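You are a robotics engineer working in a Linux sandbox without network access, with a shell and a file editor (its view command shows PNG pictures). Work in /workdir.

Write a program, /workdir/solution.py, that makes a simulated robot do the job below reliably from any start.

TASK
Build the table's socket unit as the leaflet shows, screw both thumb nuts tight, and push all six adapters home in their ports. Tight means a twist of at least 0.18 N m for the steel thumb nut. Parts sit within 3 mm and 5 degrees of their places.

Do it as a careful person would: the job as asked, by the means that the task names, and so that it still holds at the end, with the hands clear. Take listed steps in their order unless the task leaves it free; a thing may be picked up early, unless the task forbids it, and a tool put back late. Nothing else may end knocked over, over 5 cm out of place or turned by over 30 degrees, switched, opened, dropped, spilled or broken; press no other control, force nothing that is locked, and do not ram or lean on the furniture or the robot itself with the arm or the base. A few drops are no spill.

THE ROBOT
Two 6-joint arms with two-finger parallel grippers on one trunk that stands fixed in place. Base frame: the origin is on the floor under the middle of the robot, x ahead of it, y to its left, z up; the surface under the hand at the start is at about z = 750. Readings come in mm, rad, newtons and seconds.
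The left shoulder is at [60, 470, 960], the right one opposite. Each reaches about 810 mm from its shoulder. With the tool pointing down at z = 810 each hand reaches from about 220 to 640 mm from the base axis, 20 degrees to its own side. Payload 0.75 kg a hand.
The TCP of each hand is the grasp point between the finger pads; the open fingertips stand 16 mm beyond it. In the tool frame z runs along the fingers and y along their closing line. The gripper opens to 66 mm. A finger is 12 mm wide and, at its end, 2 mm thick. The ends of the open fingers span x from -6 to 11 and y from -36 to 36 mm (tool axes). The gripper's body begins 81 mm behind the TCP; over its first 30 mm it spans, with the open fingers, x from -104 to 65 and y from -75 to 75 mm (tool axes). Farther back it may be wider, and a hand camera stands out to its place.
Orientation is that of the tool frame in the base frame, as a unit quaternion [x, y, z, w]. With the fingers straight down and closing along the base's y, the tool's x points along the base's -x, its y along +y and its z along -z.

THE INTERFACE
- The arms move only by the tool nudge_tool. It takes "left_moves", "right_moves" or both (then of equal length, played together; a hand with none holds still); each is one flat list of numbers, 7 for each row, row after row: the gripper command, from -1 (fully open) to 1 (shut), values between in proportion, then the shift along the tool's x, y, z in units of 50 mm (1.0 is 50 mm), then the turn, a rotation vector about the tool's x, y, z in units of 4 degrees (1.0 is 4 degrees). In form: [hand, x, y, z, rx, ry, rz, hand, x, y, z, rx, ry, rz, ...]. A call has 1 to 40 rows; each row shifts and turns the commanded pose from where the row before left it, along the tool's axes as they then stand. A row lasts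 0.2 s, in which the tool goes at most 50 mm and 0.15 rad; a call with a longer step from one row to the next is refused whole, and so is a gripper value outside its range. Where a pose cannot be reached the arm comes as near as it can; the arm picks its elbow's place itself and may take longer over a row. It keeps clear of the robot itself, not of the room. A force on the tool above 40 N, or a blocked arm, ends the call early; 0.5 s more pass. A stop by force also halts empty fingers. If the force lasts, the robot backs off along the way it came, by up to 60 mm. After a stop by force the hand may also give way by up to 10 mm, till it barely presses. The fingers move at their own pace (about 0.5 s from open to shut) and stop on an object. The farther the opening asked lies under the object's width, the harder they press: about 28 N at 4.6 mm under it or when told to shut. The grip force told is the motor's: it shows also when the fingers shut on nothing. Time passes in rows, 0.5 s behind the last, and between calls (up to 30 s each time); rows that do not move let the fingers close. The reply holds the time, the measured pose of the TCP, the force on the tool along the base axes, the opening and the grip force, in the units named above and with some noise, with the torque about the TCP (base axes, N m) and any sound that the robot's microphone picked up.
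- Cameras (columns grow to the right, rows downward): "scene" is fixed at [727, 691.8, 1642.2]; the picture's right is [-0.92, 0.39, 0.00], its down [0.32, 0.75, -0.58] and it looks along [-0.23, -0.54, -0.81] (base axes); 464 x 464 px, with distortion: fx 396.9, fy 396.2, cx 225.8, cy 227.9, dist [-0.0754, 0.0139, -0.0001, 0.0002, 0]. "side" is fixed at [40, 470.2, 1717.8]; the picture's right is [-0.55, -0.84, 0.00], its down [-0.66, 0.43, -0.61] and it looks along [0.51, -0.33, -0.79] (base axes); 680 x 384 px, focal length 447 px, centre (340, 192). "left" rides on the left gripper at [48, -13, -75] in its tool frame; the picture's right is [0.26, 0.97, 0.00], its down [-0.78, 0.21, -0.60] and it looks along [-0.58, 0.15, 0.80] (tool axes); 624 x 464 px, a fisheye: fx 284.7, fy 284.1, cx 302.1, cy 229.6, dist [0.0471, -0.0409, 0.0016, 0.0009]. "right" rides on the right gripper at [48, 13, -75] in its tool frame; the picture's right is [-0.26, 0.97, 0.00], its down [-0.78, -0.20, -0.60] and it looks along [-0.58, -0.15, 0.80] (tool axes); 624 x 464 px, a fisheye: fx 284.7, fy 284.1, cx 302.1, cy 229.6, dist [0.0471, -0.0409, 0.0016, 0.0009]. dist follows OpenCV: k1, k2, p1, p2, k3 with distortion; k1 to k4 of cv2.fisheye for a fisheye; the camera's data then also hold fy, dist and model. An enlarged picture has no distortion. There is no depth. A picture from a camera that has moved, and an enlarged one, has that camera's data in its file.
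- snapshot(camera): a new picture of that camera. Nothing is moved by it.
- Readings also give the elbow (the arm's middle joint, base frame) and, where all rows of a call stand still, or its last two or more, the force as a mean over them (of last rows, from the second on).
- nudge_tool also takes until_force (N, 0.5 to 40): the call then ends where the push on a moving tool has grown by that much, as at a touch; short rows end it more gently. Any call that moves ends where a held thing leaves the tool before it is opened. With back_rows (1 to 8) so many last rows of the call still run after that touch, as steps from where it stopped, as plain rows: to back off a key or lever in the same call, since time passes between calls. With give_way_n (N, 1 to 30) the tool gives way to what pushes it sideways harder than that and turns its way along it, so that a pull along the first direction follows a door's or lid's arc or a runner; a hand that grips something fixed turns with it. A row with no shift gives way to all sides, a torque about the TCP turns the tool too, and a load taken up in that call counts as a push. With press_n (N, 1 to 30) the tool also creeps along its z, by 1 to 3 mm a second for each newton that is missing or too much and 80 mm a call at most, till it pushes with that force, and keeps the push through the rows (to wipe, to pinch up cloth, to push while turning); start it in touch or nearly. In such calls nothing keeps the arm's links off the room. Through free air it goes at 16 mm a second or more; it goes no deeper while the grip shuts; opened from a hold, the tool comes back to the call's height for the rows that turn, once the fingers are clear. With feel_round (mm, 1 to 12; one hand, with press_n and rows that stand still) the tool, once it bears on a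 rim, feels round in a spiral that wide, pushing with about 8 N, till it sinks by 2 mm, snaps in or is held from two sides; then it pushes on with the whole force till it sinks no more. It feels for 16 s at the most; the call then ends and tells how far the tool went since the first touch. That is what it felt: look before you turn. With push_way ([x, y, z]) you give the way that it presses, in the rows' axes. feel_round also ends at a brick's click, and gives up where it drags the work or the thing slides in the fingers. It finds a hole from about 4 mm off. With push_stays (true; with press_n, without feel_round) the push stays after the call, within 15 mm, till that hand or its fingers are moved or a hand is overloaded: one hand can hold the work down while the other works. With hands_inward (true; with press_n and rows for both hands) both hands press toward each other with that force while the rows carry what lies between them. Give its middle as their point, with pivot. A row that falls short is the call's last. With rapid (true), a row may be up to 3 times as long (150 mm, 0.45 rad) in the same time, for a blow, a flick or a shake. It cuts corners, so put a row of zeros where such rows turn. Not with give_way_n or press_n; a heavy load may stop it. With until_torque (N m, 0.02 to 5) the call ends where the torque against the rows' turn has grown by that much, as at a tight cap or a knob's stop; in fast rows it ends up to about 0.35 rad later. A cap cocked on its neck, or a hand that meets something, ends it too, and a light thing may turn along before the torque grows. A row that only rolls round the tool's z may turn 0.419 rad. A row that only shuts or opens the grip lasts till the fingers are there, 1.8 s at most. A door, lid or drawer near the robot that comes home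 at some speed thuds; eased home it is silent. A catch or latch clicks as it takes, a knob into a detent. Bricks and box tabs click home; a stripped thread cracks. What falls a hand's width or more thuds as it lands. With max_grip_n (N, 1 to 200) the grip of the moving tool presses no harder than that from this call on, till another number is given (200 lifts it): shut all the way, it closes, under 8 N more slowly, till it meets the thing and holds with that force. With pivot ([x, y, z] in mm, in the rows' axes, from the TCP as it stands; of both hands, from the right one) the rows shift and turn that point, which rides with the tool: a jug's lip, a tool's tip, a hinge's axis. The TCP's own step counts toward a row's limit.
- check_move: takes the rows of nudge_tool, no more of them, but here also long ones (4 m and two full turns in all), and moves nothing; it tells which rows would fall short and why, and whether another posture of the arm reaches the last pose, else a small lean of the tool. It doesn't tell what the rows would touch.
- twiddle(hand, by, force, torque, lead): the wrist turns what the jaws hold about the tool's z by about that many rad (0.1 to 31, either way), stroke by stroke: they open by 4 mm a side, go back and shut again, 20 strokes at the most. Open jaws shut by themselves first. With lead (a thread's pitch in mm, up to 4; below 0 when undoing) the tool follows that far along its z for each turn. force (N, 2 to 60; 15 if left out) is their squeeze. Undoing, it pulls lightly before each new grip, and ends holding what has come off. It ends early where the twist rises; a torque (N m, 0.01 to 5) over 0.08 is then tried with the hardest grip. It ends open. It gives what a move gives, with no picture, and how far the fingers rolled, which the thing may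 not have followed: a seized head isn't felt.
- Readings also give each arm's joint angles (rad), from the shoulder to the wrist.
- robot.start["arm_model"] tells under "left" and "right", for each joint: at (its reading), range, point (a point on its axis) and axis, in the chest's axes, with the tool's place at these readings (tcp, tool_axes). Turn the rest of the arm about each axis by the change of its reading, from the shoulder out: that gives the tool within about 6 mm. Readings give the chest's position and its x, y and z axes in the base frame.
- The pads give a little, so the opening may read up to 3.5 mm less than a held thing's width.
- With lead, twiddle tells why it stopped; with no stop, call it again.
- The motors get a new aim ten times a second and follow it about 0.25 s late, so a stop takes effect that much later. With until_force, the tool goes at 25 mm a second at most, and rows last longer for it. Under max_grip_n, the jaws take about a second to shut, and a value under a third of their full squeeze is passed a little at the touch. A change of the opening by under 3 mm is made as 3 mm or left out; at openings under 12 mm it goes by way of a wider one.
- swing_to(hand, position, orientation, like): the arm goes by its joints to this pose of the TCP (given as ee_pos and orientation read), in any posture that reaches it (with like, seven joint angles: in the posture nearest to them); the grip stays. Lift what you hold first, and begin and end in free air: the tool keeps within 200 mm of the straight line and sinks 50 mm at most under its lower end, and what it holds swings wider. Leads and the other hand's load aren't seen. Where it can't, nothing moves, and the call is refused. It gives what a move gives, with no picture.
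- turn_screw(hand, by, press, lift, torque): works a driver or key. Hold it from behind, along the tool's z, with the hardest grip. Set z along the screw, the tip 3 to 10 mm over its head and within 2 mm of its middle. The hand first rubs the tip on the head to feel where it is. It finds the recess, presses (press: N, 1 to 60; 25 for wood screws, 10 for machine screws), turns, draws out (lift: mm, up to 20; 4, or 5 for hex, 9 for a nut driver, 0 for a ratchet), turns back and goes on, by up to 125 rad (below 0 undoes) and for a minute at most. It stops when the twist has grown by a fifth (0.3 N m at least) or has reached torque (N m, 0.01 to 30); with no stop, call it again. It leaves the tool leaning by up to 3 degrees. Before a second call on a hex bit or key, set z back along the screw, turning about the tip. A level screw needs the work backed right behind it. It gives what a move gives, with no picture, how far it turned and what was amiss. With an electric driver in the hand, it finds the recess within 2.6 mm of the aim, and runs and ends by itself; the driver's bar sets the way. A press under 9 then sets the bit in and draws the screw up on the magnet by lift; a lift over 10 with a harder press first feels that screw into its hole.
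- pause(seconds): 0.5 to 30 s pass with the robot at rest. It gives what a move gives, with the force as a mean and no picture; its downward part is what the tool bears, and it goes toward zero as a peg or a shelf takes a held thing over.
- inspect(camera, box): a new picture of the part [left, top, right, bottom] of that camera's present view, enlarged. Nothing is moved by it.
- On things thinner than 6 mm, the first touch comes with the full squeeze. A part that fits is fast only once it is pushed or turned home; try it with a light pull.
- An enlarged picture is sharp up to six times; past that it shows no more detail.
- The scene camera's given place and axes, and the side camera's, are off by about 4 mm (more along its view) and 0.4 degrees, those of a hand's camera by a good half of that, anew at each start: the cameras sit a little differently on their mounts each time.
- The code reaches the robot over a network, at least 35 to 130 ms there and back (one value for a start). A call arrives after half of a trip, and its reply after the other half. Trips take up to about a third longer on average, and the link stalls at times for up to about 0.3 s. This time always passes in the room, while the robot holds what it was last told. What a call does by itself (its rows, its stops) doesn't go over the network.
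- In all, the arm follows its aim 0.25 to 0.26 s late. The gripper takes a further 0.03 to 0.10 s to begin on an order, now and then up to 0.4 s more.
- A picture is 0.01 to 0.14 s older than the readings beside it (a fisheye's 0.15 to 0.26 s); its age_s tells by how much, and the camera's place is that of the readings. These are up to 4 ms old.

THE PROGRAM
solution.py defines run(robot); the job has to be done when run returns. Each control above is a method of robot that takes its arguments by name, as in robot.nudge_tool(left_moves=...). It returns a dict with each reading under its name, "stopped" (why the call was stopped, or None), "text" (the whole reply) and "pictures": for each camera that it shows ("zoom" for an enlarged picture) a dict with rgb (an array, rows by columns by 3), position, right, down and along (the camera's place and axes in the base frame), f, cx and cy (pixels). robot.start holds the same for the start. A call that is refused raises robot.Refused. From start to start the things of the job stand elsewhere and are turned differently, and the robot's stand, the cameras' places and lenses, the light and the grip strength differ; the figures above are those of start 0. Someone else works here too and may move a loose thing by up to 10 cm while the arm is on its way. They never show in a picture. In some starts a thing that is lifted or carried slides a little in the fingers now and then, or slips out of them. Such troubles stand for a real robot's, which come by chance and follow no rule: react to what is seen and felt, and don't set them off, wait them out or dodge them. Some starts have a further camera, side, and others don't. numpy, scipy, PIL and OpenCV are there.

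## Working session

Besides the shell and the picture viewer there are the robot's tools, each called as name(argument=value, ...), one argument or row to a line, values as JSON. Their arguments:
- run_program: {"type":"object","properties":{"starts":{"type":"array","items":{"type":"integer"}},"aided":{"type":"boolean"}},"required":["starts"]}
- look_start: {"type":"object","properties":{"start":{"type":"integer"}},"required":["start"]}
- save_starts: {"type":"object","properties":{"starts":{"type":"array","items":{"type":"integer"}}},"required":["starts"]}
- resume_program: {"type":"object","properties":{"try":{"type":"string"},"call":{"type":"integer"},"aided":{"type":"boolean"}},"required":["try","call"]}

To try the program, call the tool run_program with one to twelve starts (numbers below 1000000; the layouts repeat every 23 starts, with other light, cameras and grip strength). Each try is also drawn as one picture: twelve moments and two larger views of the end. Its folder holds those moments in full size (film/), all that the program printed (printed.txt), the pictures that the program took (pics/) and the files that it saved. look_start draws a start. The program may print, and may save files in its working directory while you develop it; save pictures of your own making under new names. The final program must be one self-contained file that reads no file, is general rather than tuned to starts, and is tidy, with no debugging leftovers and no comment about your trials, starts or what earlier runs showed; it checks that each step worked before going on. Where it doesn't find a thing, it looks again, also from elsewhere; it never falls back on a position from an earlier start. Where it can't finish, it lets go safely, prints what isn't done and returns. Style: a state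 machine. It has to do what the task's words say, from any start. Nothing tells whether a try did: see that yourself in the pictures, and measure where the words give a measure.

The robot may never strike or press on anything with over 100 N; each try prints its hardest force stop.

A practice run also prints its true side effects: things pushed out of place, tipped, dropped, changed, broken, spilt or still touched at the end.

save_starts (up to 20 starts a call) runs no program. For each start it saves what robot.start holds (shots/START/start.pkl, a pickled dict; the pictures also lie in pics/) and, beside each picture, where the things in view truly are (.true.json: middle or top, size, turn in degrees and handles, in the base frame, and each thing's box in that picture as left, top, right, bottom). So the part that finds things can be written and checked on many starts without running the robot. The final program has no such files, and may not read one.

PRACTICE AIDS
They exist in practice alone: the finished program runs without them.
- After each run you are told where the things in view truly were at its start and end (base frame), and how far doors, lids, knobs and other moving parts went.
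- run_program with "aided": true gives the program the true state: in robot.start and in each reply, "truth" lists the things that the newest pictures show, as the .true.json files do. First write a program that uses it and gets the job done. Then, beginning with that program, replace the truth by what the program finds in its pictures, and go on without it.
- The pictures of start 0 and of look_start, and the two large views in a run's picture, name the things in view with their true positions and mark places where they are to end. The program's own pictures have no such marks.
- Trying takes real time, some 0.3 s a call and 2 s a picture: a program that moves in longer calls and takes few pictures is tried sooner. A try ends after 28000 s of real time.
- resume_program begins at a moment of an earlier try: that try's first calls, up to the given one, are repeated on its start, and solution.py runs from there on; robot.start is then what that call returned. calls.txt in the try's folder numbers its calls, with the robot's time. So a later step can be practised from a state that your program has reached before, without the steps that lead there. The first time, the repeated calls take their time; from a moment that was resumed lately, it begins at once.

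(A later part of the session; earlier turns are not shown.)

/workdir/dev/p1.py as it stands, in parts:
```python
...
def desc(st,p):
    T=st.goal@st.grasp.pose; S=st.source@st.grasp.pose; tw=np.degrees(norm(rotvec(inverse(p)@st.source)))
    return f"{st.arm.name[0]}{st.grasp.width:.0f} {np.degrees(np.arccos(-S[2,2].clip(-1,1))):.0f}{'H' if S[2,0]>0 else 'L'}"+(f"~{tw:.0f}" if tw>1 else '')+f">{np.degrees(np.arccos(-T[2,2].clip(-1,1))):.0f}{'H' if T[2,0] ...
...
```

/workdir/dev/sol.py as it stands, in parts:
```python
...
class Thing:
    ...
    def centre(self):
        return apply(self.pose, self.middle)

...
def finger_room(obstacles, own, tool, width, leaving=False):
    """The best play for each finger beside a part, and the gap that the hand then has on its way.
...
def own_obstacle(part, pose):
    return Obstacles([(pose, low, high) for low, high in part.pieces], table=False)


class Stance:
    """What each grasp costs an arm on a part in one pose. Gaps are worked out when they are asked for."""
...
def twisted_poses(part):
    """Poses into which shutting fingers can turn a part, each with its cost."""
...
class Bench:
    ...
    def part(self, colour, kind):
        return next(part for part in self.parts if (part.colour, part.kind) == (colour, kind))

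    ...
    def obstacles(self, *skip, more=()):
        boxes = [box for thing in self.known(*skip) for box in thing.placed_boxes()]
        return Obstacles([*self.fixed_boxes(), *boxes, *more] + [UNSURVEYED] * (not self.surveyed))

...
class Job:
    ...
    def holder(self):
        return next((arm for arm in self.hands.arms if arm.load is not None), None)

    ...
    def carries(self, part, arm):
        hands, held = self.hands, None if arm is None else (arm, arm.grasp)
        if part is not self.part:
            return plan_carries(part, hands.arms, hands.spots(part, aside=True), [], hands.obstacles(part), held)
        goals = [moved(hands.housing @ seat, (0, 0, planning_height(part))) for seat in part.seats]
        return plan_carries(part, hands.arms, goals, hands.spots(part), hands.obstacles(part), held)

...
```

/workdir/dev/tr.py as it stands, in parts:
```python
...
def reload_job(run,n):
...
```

```bash
cd /workdir && cat src/80_hands.py src/85_nuts.py
```

```text
# ---------------------------------------------------------------- taking parts, laying them down, fitting them in

EMPTY, PAD_GIVE, POOR_HOLD = 3.0, 1.2, 9.0
HAND_TURNS = [hand_pointing(rad(yaw), rad(tilt)) @ turn(X, rad(lean)) for yaw in range(0, 360, 15)
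              for tilt in range(-60, 61, 10) for lean in range(-45, 46, 15) if np.cos(rad(tilt)) * np.cos(rad(lean)) > 0.49]


def entry_height(part):
    """How high above its seat a part is when it first can bear on a rim."""
    if part.kind == "plug":
        return PLUGS[part.colour].tip
    return {"module": RIM - BAY_FLOOR, "hood": STUD_TOP - ROOF_TOP + HOOD_ROOF, "nut": STUD_TOP - ROOF_TOP}[part.kind]


def planning_height(part):
    """How high above its seat the fingers need to bring a part."""
    return {"module": 2.5, "hood": 0.0, "nut": 6.0, "plug": 0.0}[part.kind]


def held_crosswise(part, grasp, opening):
    """Whether the opening tells that the fingers hold a plug by its other pair of sides."""
    if part.kind != "plug" or grasp.width not in PLUGS[part.colour][:2]:
        return False
    other = sum(PLUGS[part.colour][:2]) - grasp.width
    return abs(opening + PAD_GIVE - other) < min(abs(opening + PAD_GIVE - grasp.width) - 0.6, 1.0)


class Hands(Lookout):
    """What the hands can do with a part."""

    def take(self, step):
        part, arm, grasp, rig = step.part, step.arm, step.grasp, self.rig
        twist = inverse(part.pose) @ step.source
        play, _ = finger_room(self.obstacles(part), own_obstacle(part, part.pose), step.source @ grasp.pose, grasp.width)
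        opening = min(grasp.width + 2 * play, FULL_OPENING)
        arm.set_grip(opening)
        self.travel(arm, step.source @ grasp.pose @ shift(z=-HOVER))
        if not self.look_again(arm, part):
            part.lose(part.centre)
            raise Trouble(f"the {part.name} isn't where it was")
        if not still_possible(arm, grasp, part.pose @ twist, self.obstacles(part), own_obstacle(part, part.pose)):
            raise Trouble(f"the {part.name} needs another grasp")
        part.failed_grasps.append(grasp)
        if not self.reach_round(arm, part.pose @ twist @ grasp.pose, (opening - grasp.width) / 2):
            raise Trouble(f"the fingers didn't get round the {part.name}")
        rig.set_opening(arm, 0)
        if not -4.0 < arm.opening - grasp.width < 6.0 + 25 * norm(rotvec(twist)):
            rig.set_opening(arm, min(opening, arm.opening + 8) if part.kind == "hood" else opening)
            raise Trouble(f"the fingers missed the {part.name}")
        guesses = [inverse(arm.tool) @ pose for pose in (part.pose @ twist, part.pose)]
        for hold in guesses:
            hold[1, 3] -= apply(hold @ grasp.pose, (0, 0, PAD))[1]
        arm.load, arm.grasp, part.in_housing = part, grasp, None
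        part.fast = part.dropped = False
        arm.load_in_view = arm.first_in_view = inverse(arm.mount) @ guesses[0]
        shut = arm.tool
        for height, speed in ((16, 8), (LIFT, 20)):
            rig.glide(arm, moved(shut, (0, 0, height)), speed, free=False)
            self.check_hold(arm)
        if held_crosswise(part, grasp, arm.opening):
            arm.grasp = Grasp(inverse(QUARTER_TURN) @ grasp.pose, arm.opening + PAD_GIVE, grasp.cost)
            guesses = [hold @ QUARTER_TURN for hold in guesses]
            arm.load_in_view = arm.first_in_view = inverse(arm.mount) @ guesses[0]
        self.look_at_load(arm, others=[inverse(arm.mount) @ hold for hold in guesses[1:] if norm(rotvec(twist)) > 0.01])
        part.failed_grasps.pop()

    def reach_round(self, arm, tool, play):
        """Brings the open fingers round a part, lining them up first if they have little play. Tells if they got there."""
        self.rig.glide(arm, tool @ shift(z=-22), 30)
        for distance in (20, 18.5):
            if abs((inverse(tool) @ arm.tool)[1, 3]) > 0.3 * play:
                self.rig.glide(arm, tool @ shift(z=-distance), 3)
        for distance, speed in ((7, 10), (0, 6)):
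            self.rig.glide(arm, tool @ shift(z=-distance), speed)
        return (inverse(tool) @ arm.tool)[2, 3] > -6

    def check_hold(self, arm):
        """Makes sure that the fingers still hold their part, if only by a thinner piece of it."""
        if arm.opening < EMPTY:
            part = arm.load
            part.lose(apply(arm.tool @ self.hold(arm), part.middle))
            arm.load, part.dropped = None, True
            raise Trouble(f"the {part.name} has left the fingers")
        if arm.opening < arm.grasp.width - 5:
            arm.grasp = Grasp(arm.grasp.pose, arm.opening + PAD_GIVE, arm.grasp.cost + POOR_HOLD)

    def look_at_load(self, arm, others=()):
        """Finds out how the part lies in the fingers."""
        self.check_hold(arm)
        part = arm.load
        for size in (1.25, 1.9):
            corners = part.middle + size * (part.corners - part.middle)
            picture = self.rig.picture(arm, apply(arm.tool @ self.hold(arm), corners))
            if self.fit_load(picture, others).support > 0.6:
                break

    def held_grasp(self, arm):
        """The grasp as it has turned out; it is the poorer, the more the part has slid."""
        pose, planned = inverse(self.hold(arm)), arm.grasp
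        slid = norm(apply(pose, (0, 0, PAD)) - apply(planned.pose, (0, 0, PAD)))
        askew = angle_between(pose[:3, 1], planned.pose[:3, 1])
        return Grasp(pose, planned.width, planned.cost + (slid / 2.5) ** 2 + (askew / rad(1.5)) ** 2)

    def let_go(self, arm, pose):
        """Opens the fingers and backs the hand away from a part that stays in this pose."""
        part, rig = arm.load, self.rig
        tool = pose @ inverse(self.hold(arm))
        play, _ = finger_room(self.obstacles(part), Obstacles([], table=False), tool, arm.grasp.width, True)
        rig.sync(arm)
        rig.set_opening(arm, arm.opening + 1 + 2 * (max(play, 6.0) if part.kind == "hood" else play))
        arm.load, part.pose = None, pose
        self.back_off(arm)

    def back_off(self, arm):
        self.rig.glide(arm, moved(arm.tool @ shift(z=-20), (0, 0, 2)), 10, free=False)
        self.rig.glide(arm, moved(arm.tool @ shift(z=20 - HOVER), (0, 0, 5)), 20, rest=1, free=False)

    def withdraw(self, arm):
        """Lifts a hand that is low among the things: an empty one along its fingers, a laden one straight up."""
        if arm.load is not None:
            self.check_hold(arm)
            height = apply(arm.tool @ self.hold(arm), arm.load.corners)[:, 2].min() - TABLE_Z
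            if height < 70:
                self.rig.glide(arm, moved(arm.tool, (0, 0, max(70 - height, 15))), 10, rest=1, free=False)
            self.look_at_load(arm)
        elif self.obstacles().gaps(arm.tool, hand_balls(arm.opening))[0] < 15:
            self.back_off(arm)
        if self.surveyed:
            self.housing_may_have_slid(0.7, 2.0)

    def put_away(self, arm):
        """Leaves the held part on a free spot of the table, as nearly on a face as the hand can, to be found anew."""
        part, hold = arm.load, self.hold(arm)
        points = {tuple(np.round(apply(spot, part.middle)[:2])) for spot in self.spots(part)}
        poses = np.array([part.resting(turned @ frame(hold[:3, :3]), x, y, 0.0, TABLE_Z + drop)
                          for turned in HAND_TURNS for x, y in points for drop in (0, 6)])
        tools, drops = poses @ inverse(hold), np.tile((0, 0.3), len(poses) // 2)
        upright = np.clip(poses[:, 2, 2], -1, 1)
        askew = np.abs(np.arcsin(upright)) if part.kind == "plug" else np.arccos(upright)
        room = arm.room_left(ways_in_and_out(tools)).min(1)
        costs = np.where(room > 0, 2 * askew + np.abs(tools[:, 2, 1]) + 0.5 * np.exp(-np.abs(room) / 0.1) + drops, np.inf)
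        index = first_clear(shift(z=3) @ tools, costs, self.obstacles(), self.balls(arm), 2.0)
        if index is None:
            raise Trouble(f"there is nowhere to put the {part.name}", 4)
        self.lay_down(arm, poses[index])
        part.lose(part.centre)

    def lay_down(self, arm, spot):
        self.travel(arm, self.tool_over(arm, spot, LIFT))
        self.look_at_load(arm)
        tool = self.tool_over(arm, spot, 0)
        self.rig.glide(arm, moved(tool, (0, 0, 10)), 15, free=False)
        self.check_hold(arm)
        self.rig.press(arm, moved(tool, (0, 0, -3)), 4, apply(spot, arm.load.middle), 6)
        self.let_go(arm, moved(spot, (arm.tool[:3, 3] - tool[:3, 3]) * (1, 1, 0)))

    def tool_over(self, arm, seat, height):
        return moved(seat, (0, 0, height)) @ inverse(self.hold(arm))

    def offset(self, arm, seat):
        """Where the held part is against its seat: how far beside it, and how high above it."""
        x, y, z = (inverse(seat) @ arm.tool @ self.hold(arm))[:3, 3]
        return np.hypot(x, y), z

    def sight_seat(self, arm, own_seat):
        """Where a seat lies as the camera sees it from here."""
        self.look_at_load(arm)
        housing = self.fit_housing(self.rig.picture(arm, apply(self.housing, HOUSING_CORNERS)))
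        return (self.housing if housing is None else housing) @ own_seat

    def push(self, arm, seat, height, newtons):
        """Pushes the held part down toward a height over its seat; returns the height that it has got to."""
        self.rig.press(arm, self.tool_over(arm, seat, height), newtons, seat[:3, 3])
        self.check_hold(arm)
        return self.offset(arm, seat)[1]

    def sink(self, arm, seat, newtons):
        """Pushes the held part down for as long as it gives way; returns the height that it has got to."""
        height = self.offset(arm, seat)[1]
        for _ in range(8):
            before, height = height, self.push(arm, seat, max(height - 3, 0), newtons)
            if before - height < 0.8 or before < 3 or self.rig.snapped():
                break
        return height

    def feel(self, arm, seat):
        self.rig.feel(arm, 3 if arm.load.kind == "module" else 9, 3)
        self.check_hold(arm)
        arm.first_in_view = arm.load_in_view
        return self.offset(arm, seat)

    def aim_for(self, arm, seat):
        """A module that is held by one end is aimed toward that end: on a rim at the other, it would swing in the fingers."""
        lever = apply(seat @ inverse(self.hold(arm)), (0, 0, PAD)) - seat[:3, 3]
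        return moved(seat, np.clip(0.08 * lever, -1, 1) * (1, 1, 0)) if arm.load.kind == "module" else seat

    def start_in(self, arm, own_seat):
        """Gets the held part past the rim of its place. Returns the seat's pose in the room."""
        part, rig = arm.load, self.rig
        entry, seat = entry_height(part), self.housing @ own_seat
        self.travel(arm, self.tool_over(arm, seat, LIFT + 3))
        self.look_at_load(arm)
        for attempt in range(4):
            if attempt:
                rig.glide(arm, moved(arm.tool, (0, 0, max(entry + 8 - self.offset(arm, seat)[1], 5))), 8, free=False)
                self.housing_may_have_slid(0.3, 1.0)
            self.check_hold(arm)
            rig.glide(arm, self.tool_over(arm, seat, entry + 20), 15)
            rig.glide(arm, self.tool_over(arm, seat, entry + 13), 6, rest=1)
            seat = self.sight_seat(arm, own_seat)
            goal = moved(seat, (0, 0, planning_height(part)))
            if not still_possible(arm, self.held_grasp(arm), goal, self.obstacles(), own_obstacle(part, goal), True):
                raise Trouble(f"the {part.name} has shifted in the fingers")
            aim = self.aim_for(arm, seat)
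            for height in (9, 6, 3):
                rig.glide(arm, self.tool_over(arm, aim, entry + height), 4)
            rig.glide(arm, self.tool_over(arm, aim, entry - 1), 3, free=False)
            for newtons in (3, 6, 9) if part.kind == "plug" else (3,):
                if self.push(arm, aim, entry - 2, newtons) < entry - 4 and self.offset(arm, seat)[0] < 4:
                    return seat
            if self.offset(arm, seat)[0] < 2.2 + 0.5 * attempt:
                beside, height = self.feel(arm, seat)
                if height < entry - 4 and beside < 4.5:
                    return seat
        raise Trouble(f"the {part.name} doesn't go in")

    def insert(self, arm, own_seat):
        """Fits the held part into a seat and lets go of it. Tells whether it snapped in.

        Each try makes the hold count as a poorer one, so that a part that won't go in is taken anew."""
        part, rig = arm.load, self.rig
        rig.sounds.clear()
        arm.grasp = arm.grasp._replace(cost=arm.grasp.cost + POOR_HOLD / 2)
        seat = self.start_in(arm, own_seat)
        if part.kind == "plug":
            for newtons in (10, 15, 20, 25, 30):
                if rig.snapped():
                    self.push(arm, seat, self.offset(arm, seat)[1] - 1, min(newtons, 24))
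                    break
                if self.sink(arm, seat, newtons) < -5:
                    break
        else:
            for _ in range(4):
                if self.sink(arm, seat, 4) < planning_height(part) + 3.5 or self.feel(arm, seat)[0] > 4.5:
                    break
        snapped = part.kind == "plug" and rig.snapped()
        self.housing_may_have_slid(0.3, 1.0)
        seat = self.sight_seat(arm, own_seat)
        beside, height = self.offset(arm, seat)
        lean = angle_between((arm.tool @ self.hold(arm))[:3, 2], Z)
        deep_enough = entry_height(part) - 3.5 if part.kind == "plug" else planning_height(part) + 4.5
        if not snapped and (beside > 4.5 or height > deep_enough or lean > rad(9)):
            raise Trouble(f"the {part.name} doesn't go all the way in")
        part.in_housing = own_seat @ shift(z=max(height, 0) if part.kind in ("nut", "plug") and not snapped else 0)
        self.let_go(arm, self.housing @ part.in_housing)
        return snapped

    def is_in_place(self, arm, part):
        """Looks whether a part stands in its seat. A loose nut or plug may be part of the way in: notes how far."""
        self.housing_may_have_slid(0.2, 0.7)
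        housing = self.fit_housing(self.rig.picture(arm, apply(self.housing, HOUSING_CORNERS)))
        own_seat = shift(z=part.seats[0][2, 3] - part.in_housing[2, 3]) @ part.in_housing
        seat = (self.housing if housing is None else housing) @ own_seat
        most = entry_height(part) if part.kind in ("nut", "plug") and not part.fast else 6.0 * (part.kind == "nut")
        corners = part.middle + (1 + 6 / part.radius) * (part.corners - part.middle)
        height = self.height_in_seat(self.rig.picture(arm, apply(seat, np.r_[corners, corners + most * Z])), part, seat, most)
        if height is None:
            return False
        part.in_housing = own_seat @ shift(z=max(height, 0))
        part.pose = self.housing @ part.in_housing
        return True

    def height_in_seat(self, picture, part, seat, most):
        """How high, up to most, a part stands in a seat; None if it fits better elsewhere, or not at all."""
        solids, middle = self.solids(part), apply(seat, part.middle)
        doubt = spread(shift(*middle), 0.4 if part.kind == "hood" else 1.5, (1.0, 1.0, 1.5))
        fits = [fit_shape(picture, part.seated_shape, moved(seat, height * Z), doubt, solids)
                for height in np.arange(0, most + 1, 3)]
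        best = max(fits, key=lambda fit: fit.support - 0.004 * (fit.pose[2, 3] - seat[2, 3]))
        if part.kind in ("module", "plug"):
            free = self.fit_part(picture, part, [best.pose], 6, 4.0)
            best = free if free.support > best.support + 0.08 else best
        miss = apply(best.pose, part.middle) - middle
        too_dark = part.tone == "white" and picture.colours(picture.pixels(body_points(part, best.pose))[None]).mean() < 0.45
        astray = norm(miss[:2]) > 4.5 or not -5 < miss[2] < most + 5 or best.pose[2, 2] < np.cos(rad(8))
        return None if best.support < 0.52 or too_dark or astray else min(miss[2], most)

    def find_in_seat(self, part):
        """Looks whether a missing part that was last seen by its seat has dropped into it.

        A plug that was found standing in its port counts as being in it."""
        seat, last_seen = self.housing @ part.seats[0], part.last_seen
        if part.pose is None and last_seen is not None and norm((last_seen - seat[:3, 3])[:2]) < 40:
            part.pose, part.in_housing = seat, part.seats[0]
            if not self.is_in_place(self.go_near(part), part):
                part.pose = part.in_housing = None
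        elif part.pose is not None and part.kind == "plug" and part.in_housing is None:
            if norm(part.pose[:2, 3] - seat[:2, 3]) < 5 and part.pose[2, 2] > np.cos(rad(8)):
                part.pose, part.in_housing = seat, part.seats[0]

    def press_home(self, plug):
        """Pushes on the top of a plug that stands in its port, with shut fingers. Tells whether it snapped in."""
        rig, top = self.rig, PLUGS[plug.colour].height
        tools = np.array([shift(z=top) @ hand_pointing(rad(yaw), rad(tilt)) @ shift(z=-16)
                          for yaw in range(0, 360, 15) for tilt in range(0, 41, 5)])
        home = self.housing @ shift(*plug.in_housing[:2, 3], plug.seats[0][2, 3])
        arm, tool = self.best_tool(home @ tools, hand_balls(0), self.obstacles(plug))
        arm.set_grip(0)
        self.travel(arm, moved(tool, (0, 0, LIFT)))
        housing = self.fit_housing(rig.picture(arm, apply(self.housing, HOUSING_CORNERS)))
        if housing is not None:
            tool = housing @ inverse(self.housing) @ tool
        height = plug.pose[2, 3] - home[2, 3]
        for rise, speed in ((15, 20), (8, 6), (4, 4)):
            rig.glide(arm, moved(tool, (0, 0, height + rise)), speed)
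        rig.sounds.clear()
        for newtons in (3, 8, 14, 20, 25, 30, 33):
            last = rig.snapped()
            stopped = rig.press(arm, moved(tool, (0, 0, max(height - 2, 0))), newtons, apply(tool, (0, 0, 16)))
            height = arm.tool[2, 3] - tool[2, 3]
            if stopped or last or height < -4:
                break
        rig.sync(arm)
        rig.glide(arm, moved(arm.tool, (0, 0, LIFT)), 15, rest=1, free=False)
        self.housing_may_have_slid(0.3, 1.0)
        return arm, rig.snapped()

    def best_tool(self, tools, balls, obstacles):
        """The arm and the one of the tool poses that is most upright, well within reach and clear."""
        rooms = np.array([arm.room_left(ways_in_and_out(tools)).min(1) for arm in self.arms])
        costs = np.where(rooms > 0, 10 * (1 + tools[:, 2, 2]) + np.exp(-np.abs(rooms) / 0.1), np.inf)
        index = first_clear(tools, costs.min(0), obstacles, balls, 2.0)
        if index is None:
            raise Trouble("no hand can get there")
        return self.arms[costs[:, index].argmin()], tools[index]
# ---------------------------------------------------------------- screwing the thumb nuts down

STROKE_STEP = 7.5
NUT_PLAY = 2 * NUT_RADIUS + 9
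TIGHT, FIRM = 0.18, 0.25
PITCH, THREAD = 1.0, 6.0


def twist_felt(arm):
    """The torque against a clockwise turn about the upright, with the wrist's own friction in it."""
    return float(arm.torque @ arm.tool[:3, 2] / arm.tool[2, 2])


class Fitter(Hands):
    """Turns a nut stroke by stroke. Where the hand can't stand upright over a stud, it circles it aslant."""

    def stroke_for(self, nut):
        """An arm, and a row of its tool's poses that turns clockwise round a nut at the foot of its stud."""
        obstacles, stud = self.obstacles(nut), self.housing @ shift(*nut.seats[0][:2, 3])
        best = (np.inf, None, None)
        for arm, tilt, tips in itertools.product(self.arms, range(-40, 41, 5), (7.0, 10.0)):
            level = ROOF_TOP + tips + (16 - PAD) * np.cos(rad(tilt)) + 5.5 * np.sin(rad(abs(tilt)))
            tools = np.array([stud @ pinch((0, 0, level), yaw, tilt) for yaw in np.arange(360, -181, -STROKE_STEP)])
            room = arm.room_left(ways_in_and_out(tools)).min(1)
            room[room > 0] *= obstacles.gaps(tools[room > 0], hand_balls(NUT_PLAY), 5) > 1
            joints = arm.joints_for(tools)
            for count in (17, 13, 11, 9, 7):
                rooms, rows = sliding_window_view(room, count).min(1), sliding_window_view(joints, count, 0)
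                even = (rooms > 0.01) & (np.nan_to_num(np.abs(np.diff(rows)), nan=9).max((1, 2)) < 0.4)
                costs = ((tilt / 25) ** 2 + np.exp(-np.abs(rooms) / 0.08) + 14 / count + 0.08 * tips
                         + 8 * np.ptp(rows[:, 1], axis=1))
                first = np.where(even, costs, np.inf).argmin()
                if even[first] and costs[first] < best[0]:
                    best = (costs[first], arm, tools[first:first + count])
        if best[1] is None:
            raise Trouble(f"the {nut.name} is out of reach")
        return best[1:]

    def grip_nut(self, arm, nut, tool, way_there):
        """Comes down on the nut from the end of a way, and shuts the fingers on it."""
        down = [arm.joints_for(moved(tool, (0, 0, height))) for height in (7, 5, 3, 1.5, 0.5, 0)]
        for way in ([*way_there, *down[1:]], [down[0], *down], [down[0], *down]):
            self.rig.follow(arm, way)
            miss = arm.tool[:3, 3] - tool[:3, 3]
            if abs(miss[2]) < 3.8 and norm(miss[:2]) < 3.5:
                break
        self.rig.set_opening(arm, 0)
        if abs(arm.opening + PAD_GIVE - 2 * NUT_RADIUS) > 2:
            if arm.opening < 2 * HUB_RADIUS - 5:
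                nut.lose(nut.centre)
            self.rig.set_opening(arm, NUT_PLAY)
            raise Trouble(f"the fingers missed the {nut.name}")

    def run_down(self, arm, tools):
        """Makes one stroke. Returns the twist at its end, or None if a rising twist has stopped it."""
        path = list(arm.joints_for(tools))
        stopped = self.rig.wind(arm, path[0], path[1:], 3.0, 1, until_torque=0.15)
        return None if stopped else twist_felt(arm)

    def pull_tight(self, arm, tools, friction):
        """Turns on in small steps, over a whole ridge of the knurl, till the twist is firm. Returns its highest."""
        before, twists, highest = arm.joints_for(tools[0]), [0.0], 0.0
        for step in np.arange(1, 12) * 3 / STROKE_STEP:
            joints = arm.joints_for(between(tools[int(step)], tools[int(step) + 1], step % 1))
            if self.rig.wind(arm, before, [joints], 4.0, 2):
                break
            twists.append(twist_felt(arm) - friction)
            before, highest = joints, max(highest, np.mean(twists[-2:]))
            if highest > FIRM:
                break
        return highest

    def tighten(self, nut):
        """Turns a nut down its stud till two pulls in a row find it tight. Returns the arm that did it."""
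        rig = self.rig
        arm, tools = self.stroke_for(nut)
        arm.set_grip(NUT_PLAY)
        self.travel(arm, tools[0] @ shift(z=-HOVER))
        housing = self.fit_housing(rig.picture(arm, apply(self.housing, HOUSING_CORNERS)))
        if housing is not None:
            tools = housing @ inverse(self.housing) @ tools
        height = min(nut.in_housing[2, 3] - nut.seats[0][2, 3], THREAD)
        over = moved(tools[0], (0, 0, height + 7))
        rig.glide(arm, over @ shift(z=-18), 20)
        way_there = rig.line(arm, arm.tool, over, 8)
        free_twists, bearing, tight_pulls = [0.08], False, 0
        for _ in range(round(11 * 360 / STROKE_STEP / (len(tools) - 1))):
            stroke, friction = shift(z=height) @ tools, np.median(free_twists)
            self.grip_nut(arm, nut, stroke[0], way_there)
            if bearing:
                twist = self.pull_tight(arm, stroke, friction)
                bearing, tight_pulls = twist > 0.6 * TIGHT, (tight_pulls + 1) * (twist >= TIGHT)
            else:
                twist = self.run_down(arm, stroke)
                bearing = twist is None or twist > friction + 0.15
                free_twists += [] if bearing else [twist]
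            reached = np.abs(arm.joints_for(stroke) - arm.joints).max(1).argmin()
            height = max(height - PITCH * reached * STROKE_STEP / 360, 0)
            if bearing or not arm.aim_known:
                rig.sync(arm)
            rig.set_opening(arm, NUT_PLAY)
            if tight_pulls == 2:
                self.back_off(arm)
                self.housing_may_have_slid(2.0, 4.0)
                return arm
            way_there = list(arm.joints_for(shift(z=height + 7) @ tools[reached::-1]))
        raise Trouble(f"the {nut.name} doesn't get tight", 4)
```

```bash
cd /workdir/dev && python3 dr.py 039 all
```

```text
200 99 t164+101 ok black module [453 355 866 ]H[520 2 ] ([382, 426, 763 ], -13, 90) {}
200 273 t404+192 FAIL green module [496 19 869 ]H[521 2 ] ([408, -11, 763 ], -41, 90) {'no way was found to handle the _': 5, "the _ wasn't found": 2}
200 383 t611+100 ok yellow module [401 93 853 ]H[521 2 ] ([322, 138, 764 ], -157, 90) {}
200 540 t864+202 FAIL right nut [ 496 -129 849 ]H[521 1 ] ([385, -82, 758 ], -28, 180) {'no way was found to handle the _': 10}
200 728 t1164+87 ok white plug [ 472 -294 856 ]H[520 2 ] ([519, -336, 786 ], 166, 90) {}
201 150 t239+50 ok white module [429 323 860 ]H[512 7 ] ([420, 346, 776 ], -90, 0) {}
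201 263 t396+136 ok green module [513 -50 870 ]H[512 7 ] ([449, -97, 766 ], -180, 91) {"the _ wasn't found": 1}
201 352 t555+134 FAIL yellow module [483 108 879 ]H[512 7 ] ([565, 184, 772 ], -106, 90) {'no clear way was found': 1, 'no way was found to handle the _': 7}
201 374 t594+0 ok grey hood [ 580 47 1041 ]H[512 7 ] ([619, 25, 760 ], -101, 0) {}
201 574 t924+94 ok left nut [383 -95 841 ]H[512 7 ] ([406, -161, 758 ], -92, 0) {}
201 645 t1043+86 ok white plug [ 646 -254 885 ]H[511 7 ] ([696, -350, 761 ], -137, 90) {}
202 178 t283+59 ok red module [537 67 923 ]H[514 -2 ] ([515, 71, 779 ], 90, 0) {}
202 293 t453+113 FAIL yellow module [607 193 858 ]H[513 -2 ] ([710, 221, 764 ], -115, 90) {'no clear way was found': 1, 'no way was found to handle the _': 7}
202 320 t503+0 ok grey hood [ 566 51 1057 ]H[513 -2 ] ([606, 41, 760 ], -89, 0) {}
202 366 t587+75 ok orange module [339 -0 844 ]H[513 -2 ] ([404, 43, 771 ], -136, 0) {}
202 505 t811+64 ok left nut [368 -63 840 ]H[513 -2 ] ([407, -142, 758 ], -90, 0) {}
202 560 t902+91 ok white plug [ 488 -401 844 ]H[512 -2 ] ([504, -416, 761 ], -87, 90) {}
202 628 t1018+63 ok red plug [ 673 -270 964 ]H[512 -2 ] ([697, -273, 768 ], 93, 90) {}
202 713 t1133+178 ok green plug [ 554 -241 899 ]H[512 -3 ] ([594, -307, 780 ], -91, 90) {'the _ needs another grasp': 1, 'no way was found to handle the _': 2}
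203 111 t196+64 ok black module [387 169 856 ]H[514 2 ] ([383, 169, 772 ], -97, 0) {}
203 191 t318+52 ok red module [465 212 849 ]H[514 2 ] ([516, 222, 782 ], -121, 0) {}
203 240 t390+376 FAIL blue module [534 26 890 ]H[514 2 ] ([561, 61, 773 ], 180, 47) {"the _ wasn't found": 2}
203 414 t766+0 ok grey hood [594 -11 965 ]H[514 2 ] ([637, 0, 760 ], -90, 0) {}
203 459 t824+86 ok yellow module [485 230 854 ]H[513 3 ] ([509, 319, 782 ], -95, 0) {}
203 631 t1102+90 ok right nut [ 650 -288 810 ]H[516 2 ] ([692, -385, 758 ], 161, 0) {}
203 703 t1212+79 ok left nut [ 416 -212 849 ]H[514 2 ] ([428, -291, 766 ], -93, 0) {}
203 772 t1316+57 ok white plug [338 -32 833 ]H[514 2 ] ([387, -68, 761 ], -16, 90) {}
203 826 t1399+54 ok red plug [352 114 826 ]H[514 2 ] ([337, 82, 761 ], -59, 90) {}
203 878 t1472+174 FAIL green plug [ 554 -199 917 ]H[513 2 ] ([616, -42, 755 ], 104, 90) {'no way was found to handle the _': 10}
203 950 t1666+61 ok yellow plug [ 556 -150 871 ]H[513 2 ] ([586, -273, 784 ], -146, 90) {}
204 265 t431+178 FAIL green module [397 37 826 ]H[515 -51 ] ([418, 55, 763 ], 173, 90) {'no way was found to handle the _': 10}
204 419 t705+132 ok orange module [465 96 854 ]H[515 -51 ] ([500, 147, 769 ], -89, 72) {"the _ wasn't found": 1}
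204 575 t955+80 ok left nut [ 473 -292 841 ]H[515 -51 ] ([438, -206, 763 ], -168, 90) {}
204 647 t1054+51 ok white plug [ 452 -195 850 ]H[514 -51 ] ([427, -240, 765 ], 90, 90) {}
205 134 t199+47 ok white module [484 232 869 ]H[518 2 ] ([497, 265, 782 ], -61, 0) {}
205 213 t305+83 ok blue module [600 237 879 ]H[517 2 ] ([540, 342, 774 ], 157, 90) {}
205 423 t595+129 ok grey hood [483 -73 852 ]H[518 2 ] ([578, -42, 763 ], -89, 4) {"the fingers didn't get round the _": 1, "the _ couldn't be fitted as it was": 1}
205 695 t1033+208 FAIL blue plug [ 523 -124 904 ]H[517 2 ] ([549, -199, 754 ], -84, 90) {'no way was found to handle the _': 10}
205 781 t1264+70 ok green plug [ 570 -212 871 ]H[517 2 ] ([538, -304, 780 ], -91, 90) {}
206 331 t473+94 ok orange module [373 37 843 ]H[517 -1 ] ([391, 61, 763 ], 55, 90) {}
206 401 t593+90 ok grey hood [ 309 -102 855 ]H[517 -1 ] ([356, -101, 771 ], -86, 22) {}
206 636 t923+95 ok red plug [ 436 -166 869 ]H[516 -1 ] ([454, -190, 761 ], 162, 90) {}
207 149 t236+62 ok white module [475 309 870 ]H[507 54 ] ([470, 327, 782 ], -34, 0) {}
207 230 t383+364 FAIL blue module [500 38 892 ]H[506 54 ] ([563, 77, 785 ], -90, 58) {"the _ wasn't found": 3}
207 501 t876+90 ok orange module [586 343 856 ]H[506 53 ] ([598, 372, 774 ], -72, 90) {}
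207 581 t998+68 ok grey hood [510 45 831 ]H[506 54 ] ([520, 45, 832 ], -91, 5) {"the _ couldn't be fitted as it was": 1}
207 715 t1193+48 ok left nut [ 392 -129 854 ]H[507 53 ] ([409, -166, 766 ], -89, 0) {}
207 768 t1268+86 ok white plug [ 507 -128 876 ]H[506 53 ] ([643, -33, 761 ], -29, 90) {}
207 923 t1493+43 ok yellow plug [ 553 -101 878 ]H[506 54 ] ([583, -175, 801 ], -90, 0) {}
208 108 t183+58 ok black module [666 225 853 ]H[517 -99 ] ([673, 240, 772 ], 34, 0) {}
208 164 t264+913 FAIL white module [520 -28 857 ]H[516 -98 ] ([515, -29, 780 ], -90, 90) {"the _ isn't in its place": 1, "the _ doesn't go all the way in": 2, "the _ doesn't go in": 6}
208 781 t1218+73 ok red module [315 11 861 ]H[ 516 -100 ] ([359, 41, 771 ], -89, 0) {}
208 986 t1524+86 ok orange module [481 90 852 ]H[517 -99 ] ([554, 153, 782 ], -95, 0) {}
208 1055 t1635+82 ok grey hood [496 -43 897 ]H[516 -99 ] ([543, -7, 793 ], -40, 12) {}
208 1118 t1737+117 ok right nut [ 411 -276 845 ]H[517 -99 ] ([425, -370, 767 ], -92, 11) {}
208 1198 t1874+59 ok left nut [ 634 -326 877 ]H[ 517 -100 ] ([622, -407, 783 ], -120, 0) {}
208 1260 t1983+49 ok red plug [ 400 -367 845 ]H[516 -99 ] ([367, -354, 764 ], 75, 77) {}
208 1311 t2050+153 ok blue plug [ 524 -252 900 ]H[517 -99 ] ([521, -282, 756 ], 133, 83) {'no way was found to handle the _': 1}
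209 167 t263+570 FAIL red module [511 127 887 ]H[514 99 ] ([514, 171, 779 ], 90, 0) {"the _ wasn't found": 3}
209 558 t1001+244 ok orange module [534 37 886 ]H[514 100 ] ([568, 114, 780 ], -100, 46) {'the _ needs another grasp': 1}
209 826 t1452+647 FAIL left nut [ 325 -165 835 ]H[514 99 ] ([183, -257, 763 ], 46, 90) {"the _ wasn't found": 3}
209 1222 t2123+56 ok white plug [342 -98 849 ]H[514 99 ] ([299, -109, 761 ], -42, 90) {}
ok {'module': 19, 'plug': 16, 'hood': 7, 'nut': 8} bad {'module': 8, 'nut': 2, 'plug': 2}
```

```bash
cd /workdir/dev && cat p1.py | head -30; ls ../runs/039_start200/ck | tr '\n' ' '; python3 lg.py 039_start200 404 470 | cut -c1-170 | head -70
```

```text
from world import *
from mock import Mock
def desc(st,p):
    T=st.goal@st.grasp.pose; S=st.source@st.grasp.pose; tw=np.degrees(norm(rotvec(inverse(p)@st.source)))
    return f"{st.arm.name[0]}{st.grasp.width:.0f} {np.degrees(np.arccos(-S[2,2].clip(-1,1))):.0f}{'H' if S[2,0]>0 else 'L'}"+(f"~{tw:.0f}" if tw>1 else '')+f">{np.degrees(np.arccos(-T[2,2].clip(-1,1))):.0f}{'H' if T[2,0]>0 else 'L'}"
if __name__=='__main__':
  for i in map(int,sys.argv[1:]):
    b=Bench(Mock(i)); fill(b,i); out=[]; tm=0
    for p in b.parts:
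        t=time.time(); up={'nut':8,'plug':0,'module':2.5,'hood':0}[p.kind]
        plan=plan_carries(p,b.arms,[b.housing@s@shift(z=up) for s in p.seats],b.spots(p),b.obstacles(p)); tm=max(tm,time.time()-t)
        out.append(p.colour[:3]+p.kind[0].upper()+' '+('|'.join(desc(s,q) for s,q in zip(plan,[p.pose]+[s.goal for s in plan])) if plan else 'NONE!!!')); p.pose=b.housing@p.seats[0]
    print(i,int(b.housing[1,3]),'%.1fs'%tm,'; '.join(out),flush=True)
0086.pkl 0096.pkl 0099.pkl 0120.pkl 0137.pkl 0146.pkl 0168.pkl 0177.pkl 0199.pkl 0208.pkl 0229.pkl 0238.pkl 0260.pkl 0270.pkl 0273.pkl 0281.pkl 0291.pkl 0315.pkl 0333.pkl 0348.pkl 0356.pkl 0371.pkl 0380.pkl 0383.pkl 0394.pkl 0412.pkl 0422.pkl 0443.pkl 0461.pkl 0471.pkl 0493.pkl 0502.pkl 0527.pkl 0537.pkl 0540.pkl 0550.pkl 0557.pkl 0570.pkl 0587.pkl 0596.pkl 0601.pkl 0614.pkl 0638.pkl 0655.pkl 0664.pkl 0681.pkl 0692.pkl 0713.pkl 0715.pkl 0728.pkl 0735.pkl 0752.pkl 0762.pkl 0786.pkl 0804.pkl 0813.pkl 0835.pkl 0844.pkl 0868.pkl 0877.pkl 0900.pkl 0909.pkl 0932.pkl 0934.pkl == 039_start200
414 #109 green module sup 0.37 n 147 moved [-2.8 -3.0 4.0] [-0.4 0.4 68.7] T[408 -11 763] y-41 t90
414 #109 green module sup 0.88 n 126 moved [-20.5 -13.2 -7.1] [-53.4 77.7 53.2] T[408 -11 763] y-41 t90
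414 identify green [411.8 -17.0] -> ['green module' array([413. -10. 767]) 90 'T[408 -11 763] y-41 t90']
414 view left [445 116 1057] missing []
421.1 near green module
421.1 #110 green module sup 0.39 n 122 moved [-4.7 6.5 -3.2] [0.3 0.2 68.8] T[408 -11 763] y-41 t90
421.1 #110 green module sup 0.55 n 115 moved [-21.8 -7.6 -13] [-53.1 78.1 53.5] T[408 -11 763] y-41 t90
421.1 #110 askew sup 0.75 n 106 at [413 -12 766] tilt 89 T[408 -11 763] y-41 t90
421.1 identify green [412.2 -1.0] -> ['green module' array([413. -12. 766]) 89 'T[408 -11 763] y-41 t90']
421.1 TROUBLE no way was found to handle the green module
421.1 [281] RECOVER green module
421.1 [281] FIND green module
430 #112 green module sup 0.37 n 132 moved [10.8 -4 -0.4] [-0.5 0 68.7] T[408 -11 763] y-41 t90
430 #112 green module sup 0.71 n 142 moved [-19.7 -13.2 -5.5] [-53.4 78.2 53.6] T[408 -11 763] y-41 t90
430 identify green [420.8 -5.4] -> ['green module' array([411. -11. 768]) 90 'T[408 -11 763] y-41 t90']
430 view right [268 -81 1061] missing []
433.4 near green module
433.4 #113 green module sup 0.44 n 124 moved [-0.6 -0.1 4.5] [0.7 -0.4 159.1] T[408 -11 763] y-41 t90
433.4 #113 green module sup 0.68 n 128 moved [-17.7 -11.5 -8.4] [-53.5 78.1 53.3] T[408 -11 763] y-41 t90
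433.4 identify green [421.0 -5.1] -> []
440.1 #115 green module sup 0.45 n 112 moved [-5.2 0.5 2.0] [0.7 -0.2 157.9] T[408 -11 763] y-41 t90
440.1 #115 askew sup 0.60 n 124 at [408 -15 784] tilt 15 T[408 -11 763] y-41 t90
440.1 #115 green module sup 0.77 n 100 moved [-18.7 -13.7 -6.3] [-53.5 78.3 53.4] T[408 -11 763] y-41 t90
440.1 #115 askew sup 0.90 n 99 at [412 -12 768] tilt 94 T[408 -11 763] y-41 t90
440.1 identify green [412.0 -0.5] -> ['green module' array([412. -12. 768]) 94 'T[408 -11 763] y-41 t90']
440.1 view right [404 -142 1042] missing []
443.5 near green module
443.5 #116 green module sup 0.49 n 138 moved [3.6 7.5 -7.4] [-0.6 -1.2 68.2] T[408 -11 763] y-41 t90
443.5 #116 askew sup 0.57 n 131 at [418 -2 758] tilt 5 T[408 -11 763] y-41 t90
443.5 #116 green module sup 0.81 n 127 moved [-19.2 -9.9 -7.5] [-53.5 78 53.2] T[408 -11 763] y-41 t90
443.5 identify green [416.0 -2.6] -> ['green module' array([413. -11. 766]) 90 'T[408 -11 763] y-41 t90']
443.5 TROUBLE no way was found to handle the green module
443.5 [291] RECOVER green module
443.5 [291] FIND green module
454.5 #118 green module sup 0.45 n 129 moved [-6.8 -2.2 1.3] [0.9 -0.3 159.1] T[408 -11 763] y-41 t90
454.5 #118 askew sup 0.65 n 125 at [407 -11 779] tilt 9 T[408 -11 763] y-41 t90
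454.5 #118 green module sup 0.86 n 95 moved [-20.6 -13.3 -5.7] [-53.6 77.7 53.2] T[408 -11 763] y-41 t90
454.5 identify green [417.2 -4.7] -> ['green module' array([412. -12. 768]) 90 'T[408 -11 763] y-41 t90']
454.5 view right [343 -100 1064] missing []
458.1 near green module
458.1 #119 green module sup 0.42 n 118 moved [-1.4 3.2 -3.8] [-0.8 0.1 158.9] T[408 -11 763] y-41 t90
458.1 #119 green module sup 0.67 n 124 moved [-18.3 -11.2 -8.0] [-53.3 78.3 53.8] T[408 -11 763] y-41 t90
458.1 identify green [419.2 -6.4] -> []
463.2 #121 green module sup 0.49 n 125 moved [-4.2 1.4 -5.9] [1.3 -0.7 158.8] T[408 -11 763] y-41 t90
463.2 #121 askew sup 0.58 n 122 at [411 -6 763] tilt 4 T[408 -11 763] y-41 t90
463.2 #121 green module sup 0.77 n 119 moved [-4.5 -17.6 5.1] [20.8 114.7 116.6] T[408 -11 763] y-41 t90
463.2 identify green [417.7 -5.9] -> []
463.2 view right [323 -94 1077] missing ['green module']
467.8 #123 green module sup 0.57 n 136 moved [-4.4 2.8 -10.7] [2.1 -3.4 158.9] T[408 -11 763] y-41 t90
467.8 #123 askew sup 0.66 n 123 at [412 -5 759] tilt 5 T[408 -11 763] y-41 t90
467.8 #123 green module sup 0.91 n 127 moved [-17.7 -11.7 -19.5] [-52.3 77.7 54.4] T[408 -11 763] y-41 t90
467.8 identify green [417 -7.2] -> []
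467.8 view right [359 -42 1056] missing ['green module']
```

```bash
cd /workdir/dev && cat > c1.py <<'E'
"the failed cases of the drop test: is there a plan? c1.py [index..]"
from tr import *
from p1 import desc
import glob,time
CASES=[('200',273,'green','module'),('204',265,'green','module'),('201',352,'yellow','module'),('202',293,'yellow','module'),('200',540,'right','nut'),('203',878,'green','plug'),('205',695,'blue','plug'),('202',713,'green','plug'),('208',1311,'blue','plug')]
def case(i,skip=0):
    s,n,colour,kind=CASES[i]; run='039_start'+s
    for k in sorted(int(f[-8:-4]) for f in glob.glob(f'../runs/{run}/ck/*.pkl')):
        if k>n:
            job=reload_job(run,k); p=job.hands.part(colour,kind)
            if p.pose is not None and job.holder() is None:
                skip-=1
                if skip<0: job.part=p; return job,p,run,k
if __name__=='__main__':
  for i in map(int,sys.argv[1:]) if sys.argv[1:] else range(len(CASES)):
    job,p,run,k=case(i); t=time.time(); st=job.carries(p,None); b=job.hands
    print(i,run,k,p.name,p.centre.round(),'z axis',p.pose[:3,2].round(2),'x',p.pose[:3,0].round(2),'->','NONE' if st is None else ' | '.join(desc(s,q)+' z%.0f'%s.goal[2,2] for s,q in zip(st,[p.pose]+[s.goal for s in st])),'%.1fs'%(time.time()-t))
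    if st is None:
        ob=b.obstacles(p); own=own_obstacle(p,p.pose)
        for pose,c in twisted_poses(p)[:7]:
            for a in b.arms:
                s=Stance(a,p.grasps,pose,ob,own); ok=np.nonzero(np.isfinite(s.costs))[0]
                if len(ok):
                    gaps=np.array([finger_room(ob,own,s.tools[j],p.grasps[j].width)[1] for j in ok]); sl=np.degrees(np.arccos(-s.tools[ok,2,2]))
                    print('   tw cost %.1f'%c,a.name,len(ok),'slopes %.0f..%.0f'%(sl.min(),sl.max()),'clear',(gaps>.6).sum(),'best gap %.1f'%gaps.max())
E
python3 c1.py
```

```text
0 039_start200 557 green module [413. -11. 765.] z axis [ 0.93 -0.36 -0.01] x [-0.01  0.   -1.  ] -> NONE 1.5s
   tw cost 0.0 left 26 slopes 5..65 clear 19 best gap 7.6
   tw cost 0.0 right 30 slopes 0..65 clear 23 best gap 7.9
   tw cost 0.4 left 26 slopes 5..65 clear 19 best gap 7.6
   tw cost 0.4 right 26 slopes 0..50 clear 24 best gap 7.9
   tw cost 0.4 left 26 slopes 5..65 clear 19 best gap 7.6
   tw cost 0.4 right 30 slopes 0..65 clear 23 best gap 7.9
   tw cost 1.6 left 22 slopes 5..55 clear 19 best gap 7.6
   tw cost 1.6 right 28 slopes 0..40 clear 27 best gap 7.9
   tw cost 1.6 left 26 slopes 5..65 clear 19 best gap 7.6
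   tw cost 1.6 right 30 slopes 0..65 clear 23 best gap 7.9
   tw cost 3.6 left 14 slopes 5..45 clear 13 best gap 7.0
   tw cost 3.6 right 36 slopes 0..40 clear 24 best gap 7.0
   tw cost 3.6 left 26 slopes 5..65 clear 19 best gap 7.0
   tw cost 3.6 right 28 slopes 0..65 clear 21 best gap 7.0
1 039_start204 440 green module [420.  55. 767.] z axis [ 0.89 -0.46 -0.01] x [-0.01 -0.   -1.  ] -> NONE 0.1s
   tw cost 0.0 left 24 slopes 0..50 clear 23 best gap 9.0
   tw cost 0.4 left 19 slopes 0..45 clear 19 best gap 9.0
   tw cost 0.4 left 32 slopes 0..65 clear 26 best gap 9.0
   tw cost 1.6 left 11 slopes 0..35 clear 11 best gap 9.0
   tw cost 1.6 left 32 slopes 0..65 clear 26 best gap 9.0
   tw cost 3.6 left 8 slopes 0..30 clear 8 best gap 7.0
   tw cost 3.6 left 32 slopes 0..65 clear 26 best gap 7.0
   tw cost 3.6 right 4 slopes 40..45 clear 4 best gap 5.0
2 039_start201 358 yellow module [559. 190. 773.] z axis [ 0.96 -0.28  0.01] x [0.28 0.96 0.  ] -> NONE 0.1s
   tw cost 0.0 left 17 slopes 0..45 clear 16 best gap 8.4
   tw cost 0.4 left 10 slopes 0..35 clear 10 best gap 8.7
   tw cost 0.4 left 24 slopes 0..55 clear 21 best gap 8.4
   tw cost 1.6 left 7 slopes 0..30 clear 7 best gap 8.4
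   tw cost 1.6 left 30 slopes 0..65 clear 16 best gap 8.3
   tw cost 3.6 left 11 slopes 0..35 clear 11 best gap 8.0
   tw cost 3.6 left 30 slopes 0..65 clear 16 best gap 8.0
3 039_start202 303 yellow module [710. 217. 766.] z axis [0.13 0.99 0.  ] x [ 0.  0. -1.] -> NONE 0.1sTraceback (most recent call last):
  File "/workdir/dev/c1.py", line 16, in <module>
    job,p,run,k=case(i); t=time.time(); st=job.carries(p,None); b=job.hands
    ^^^^^^^^^^^
TypeError: cannot unpack non-iterable NoneType object
```

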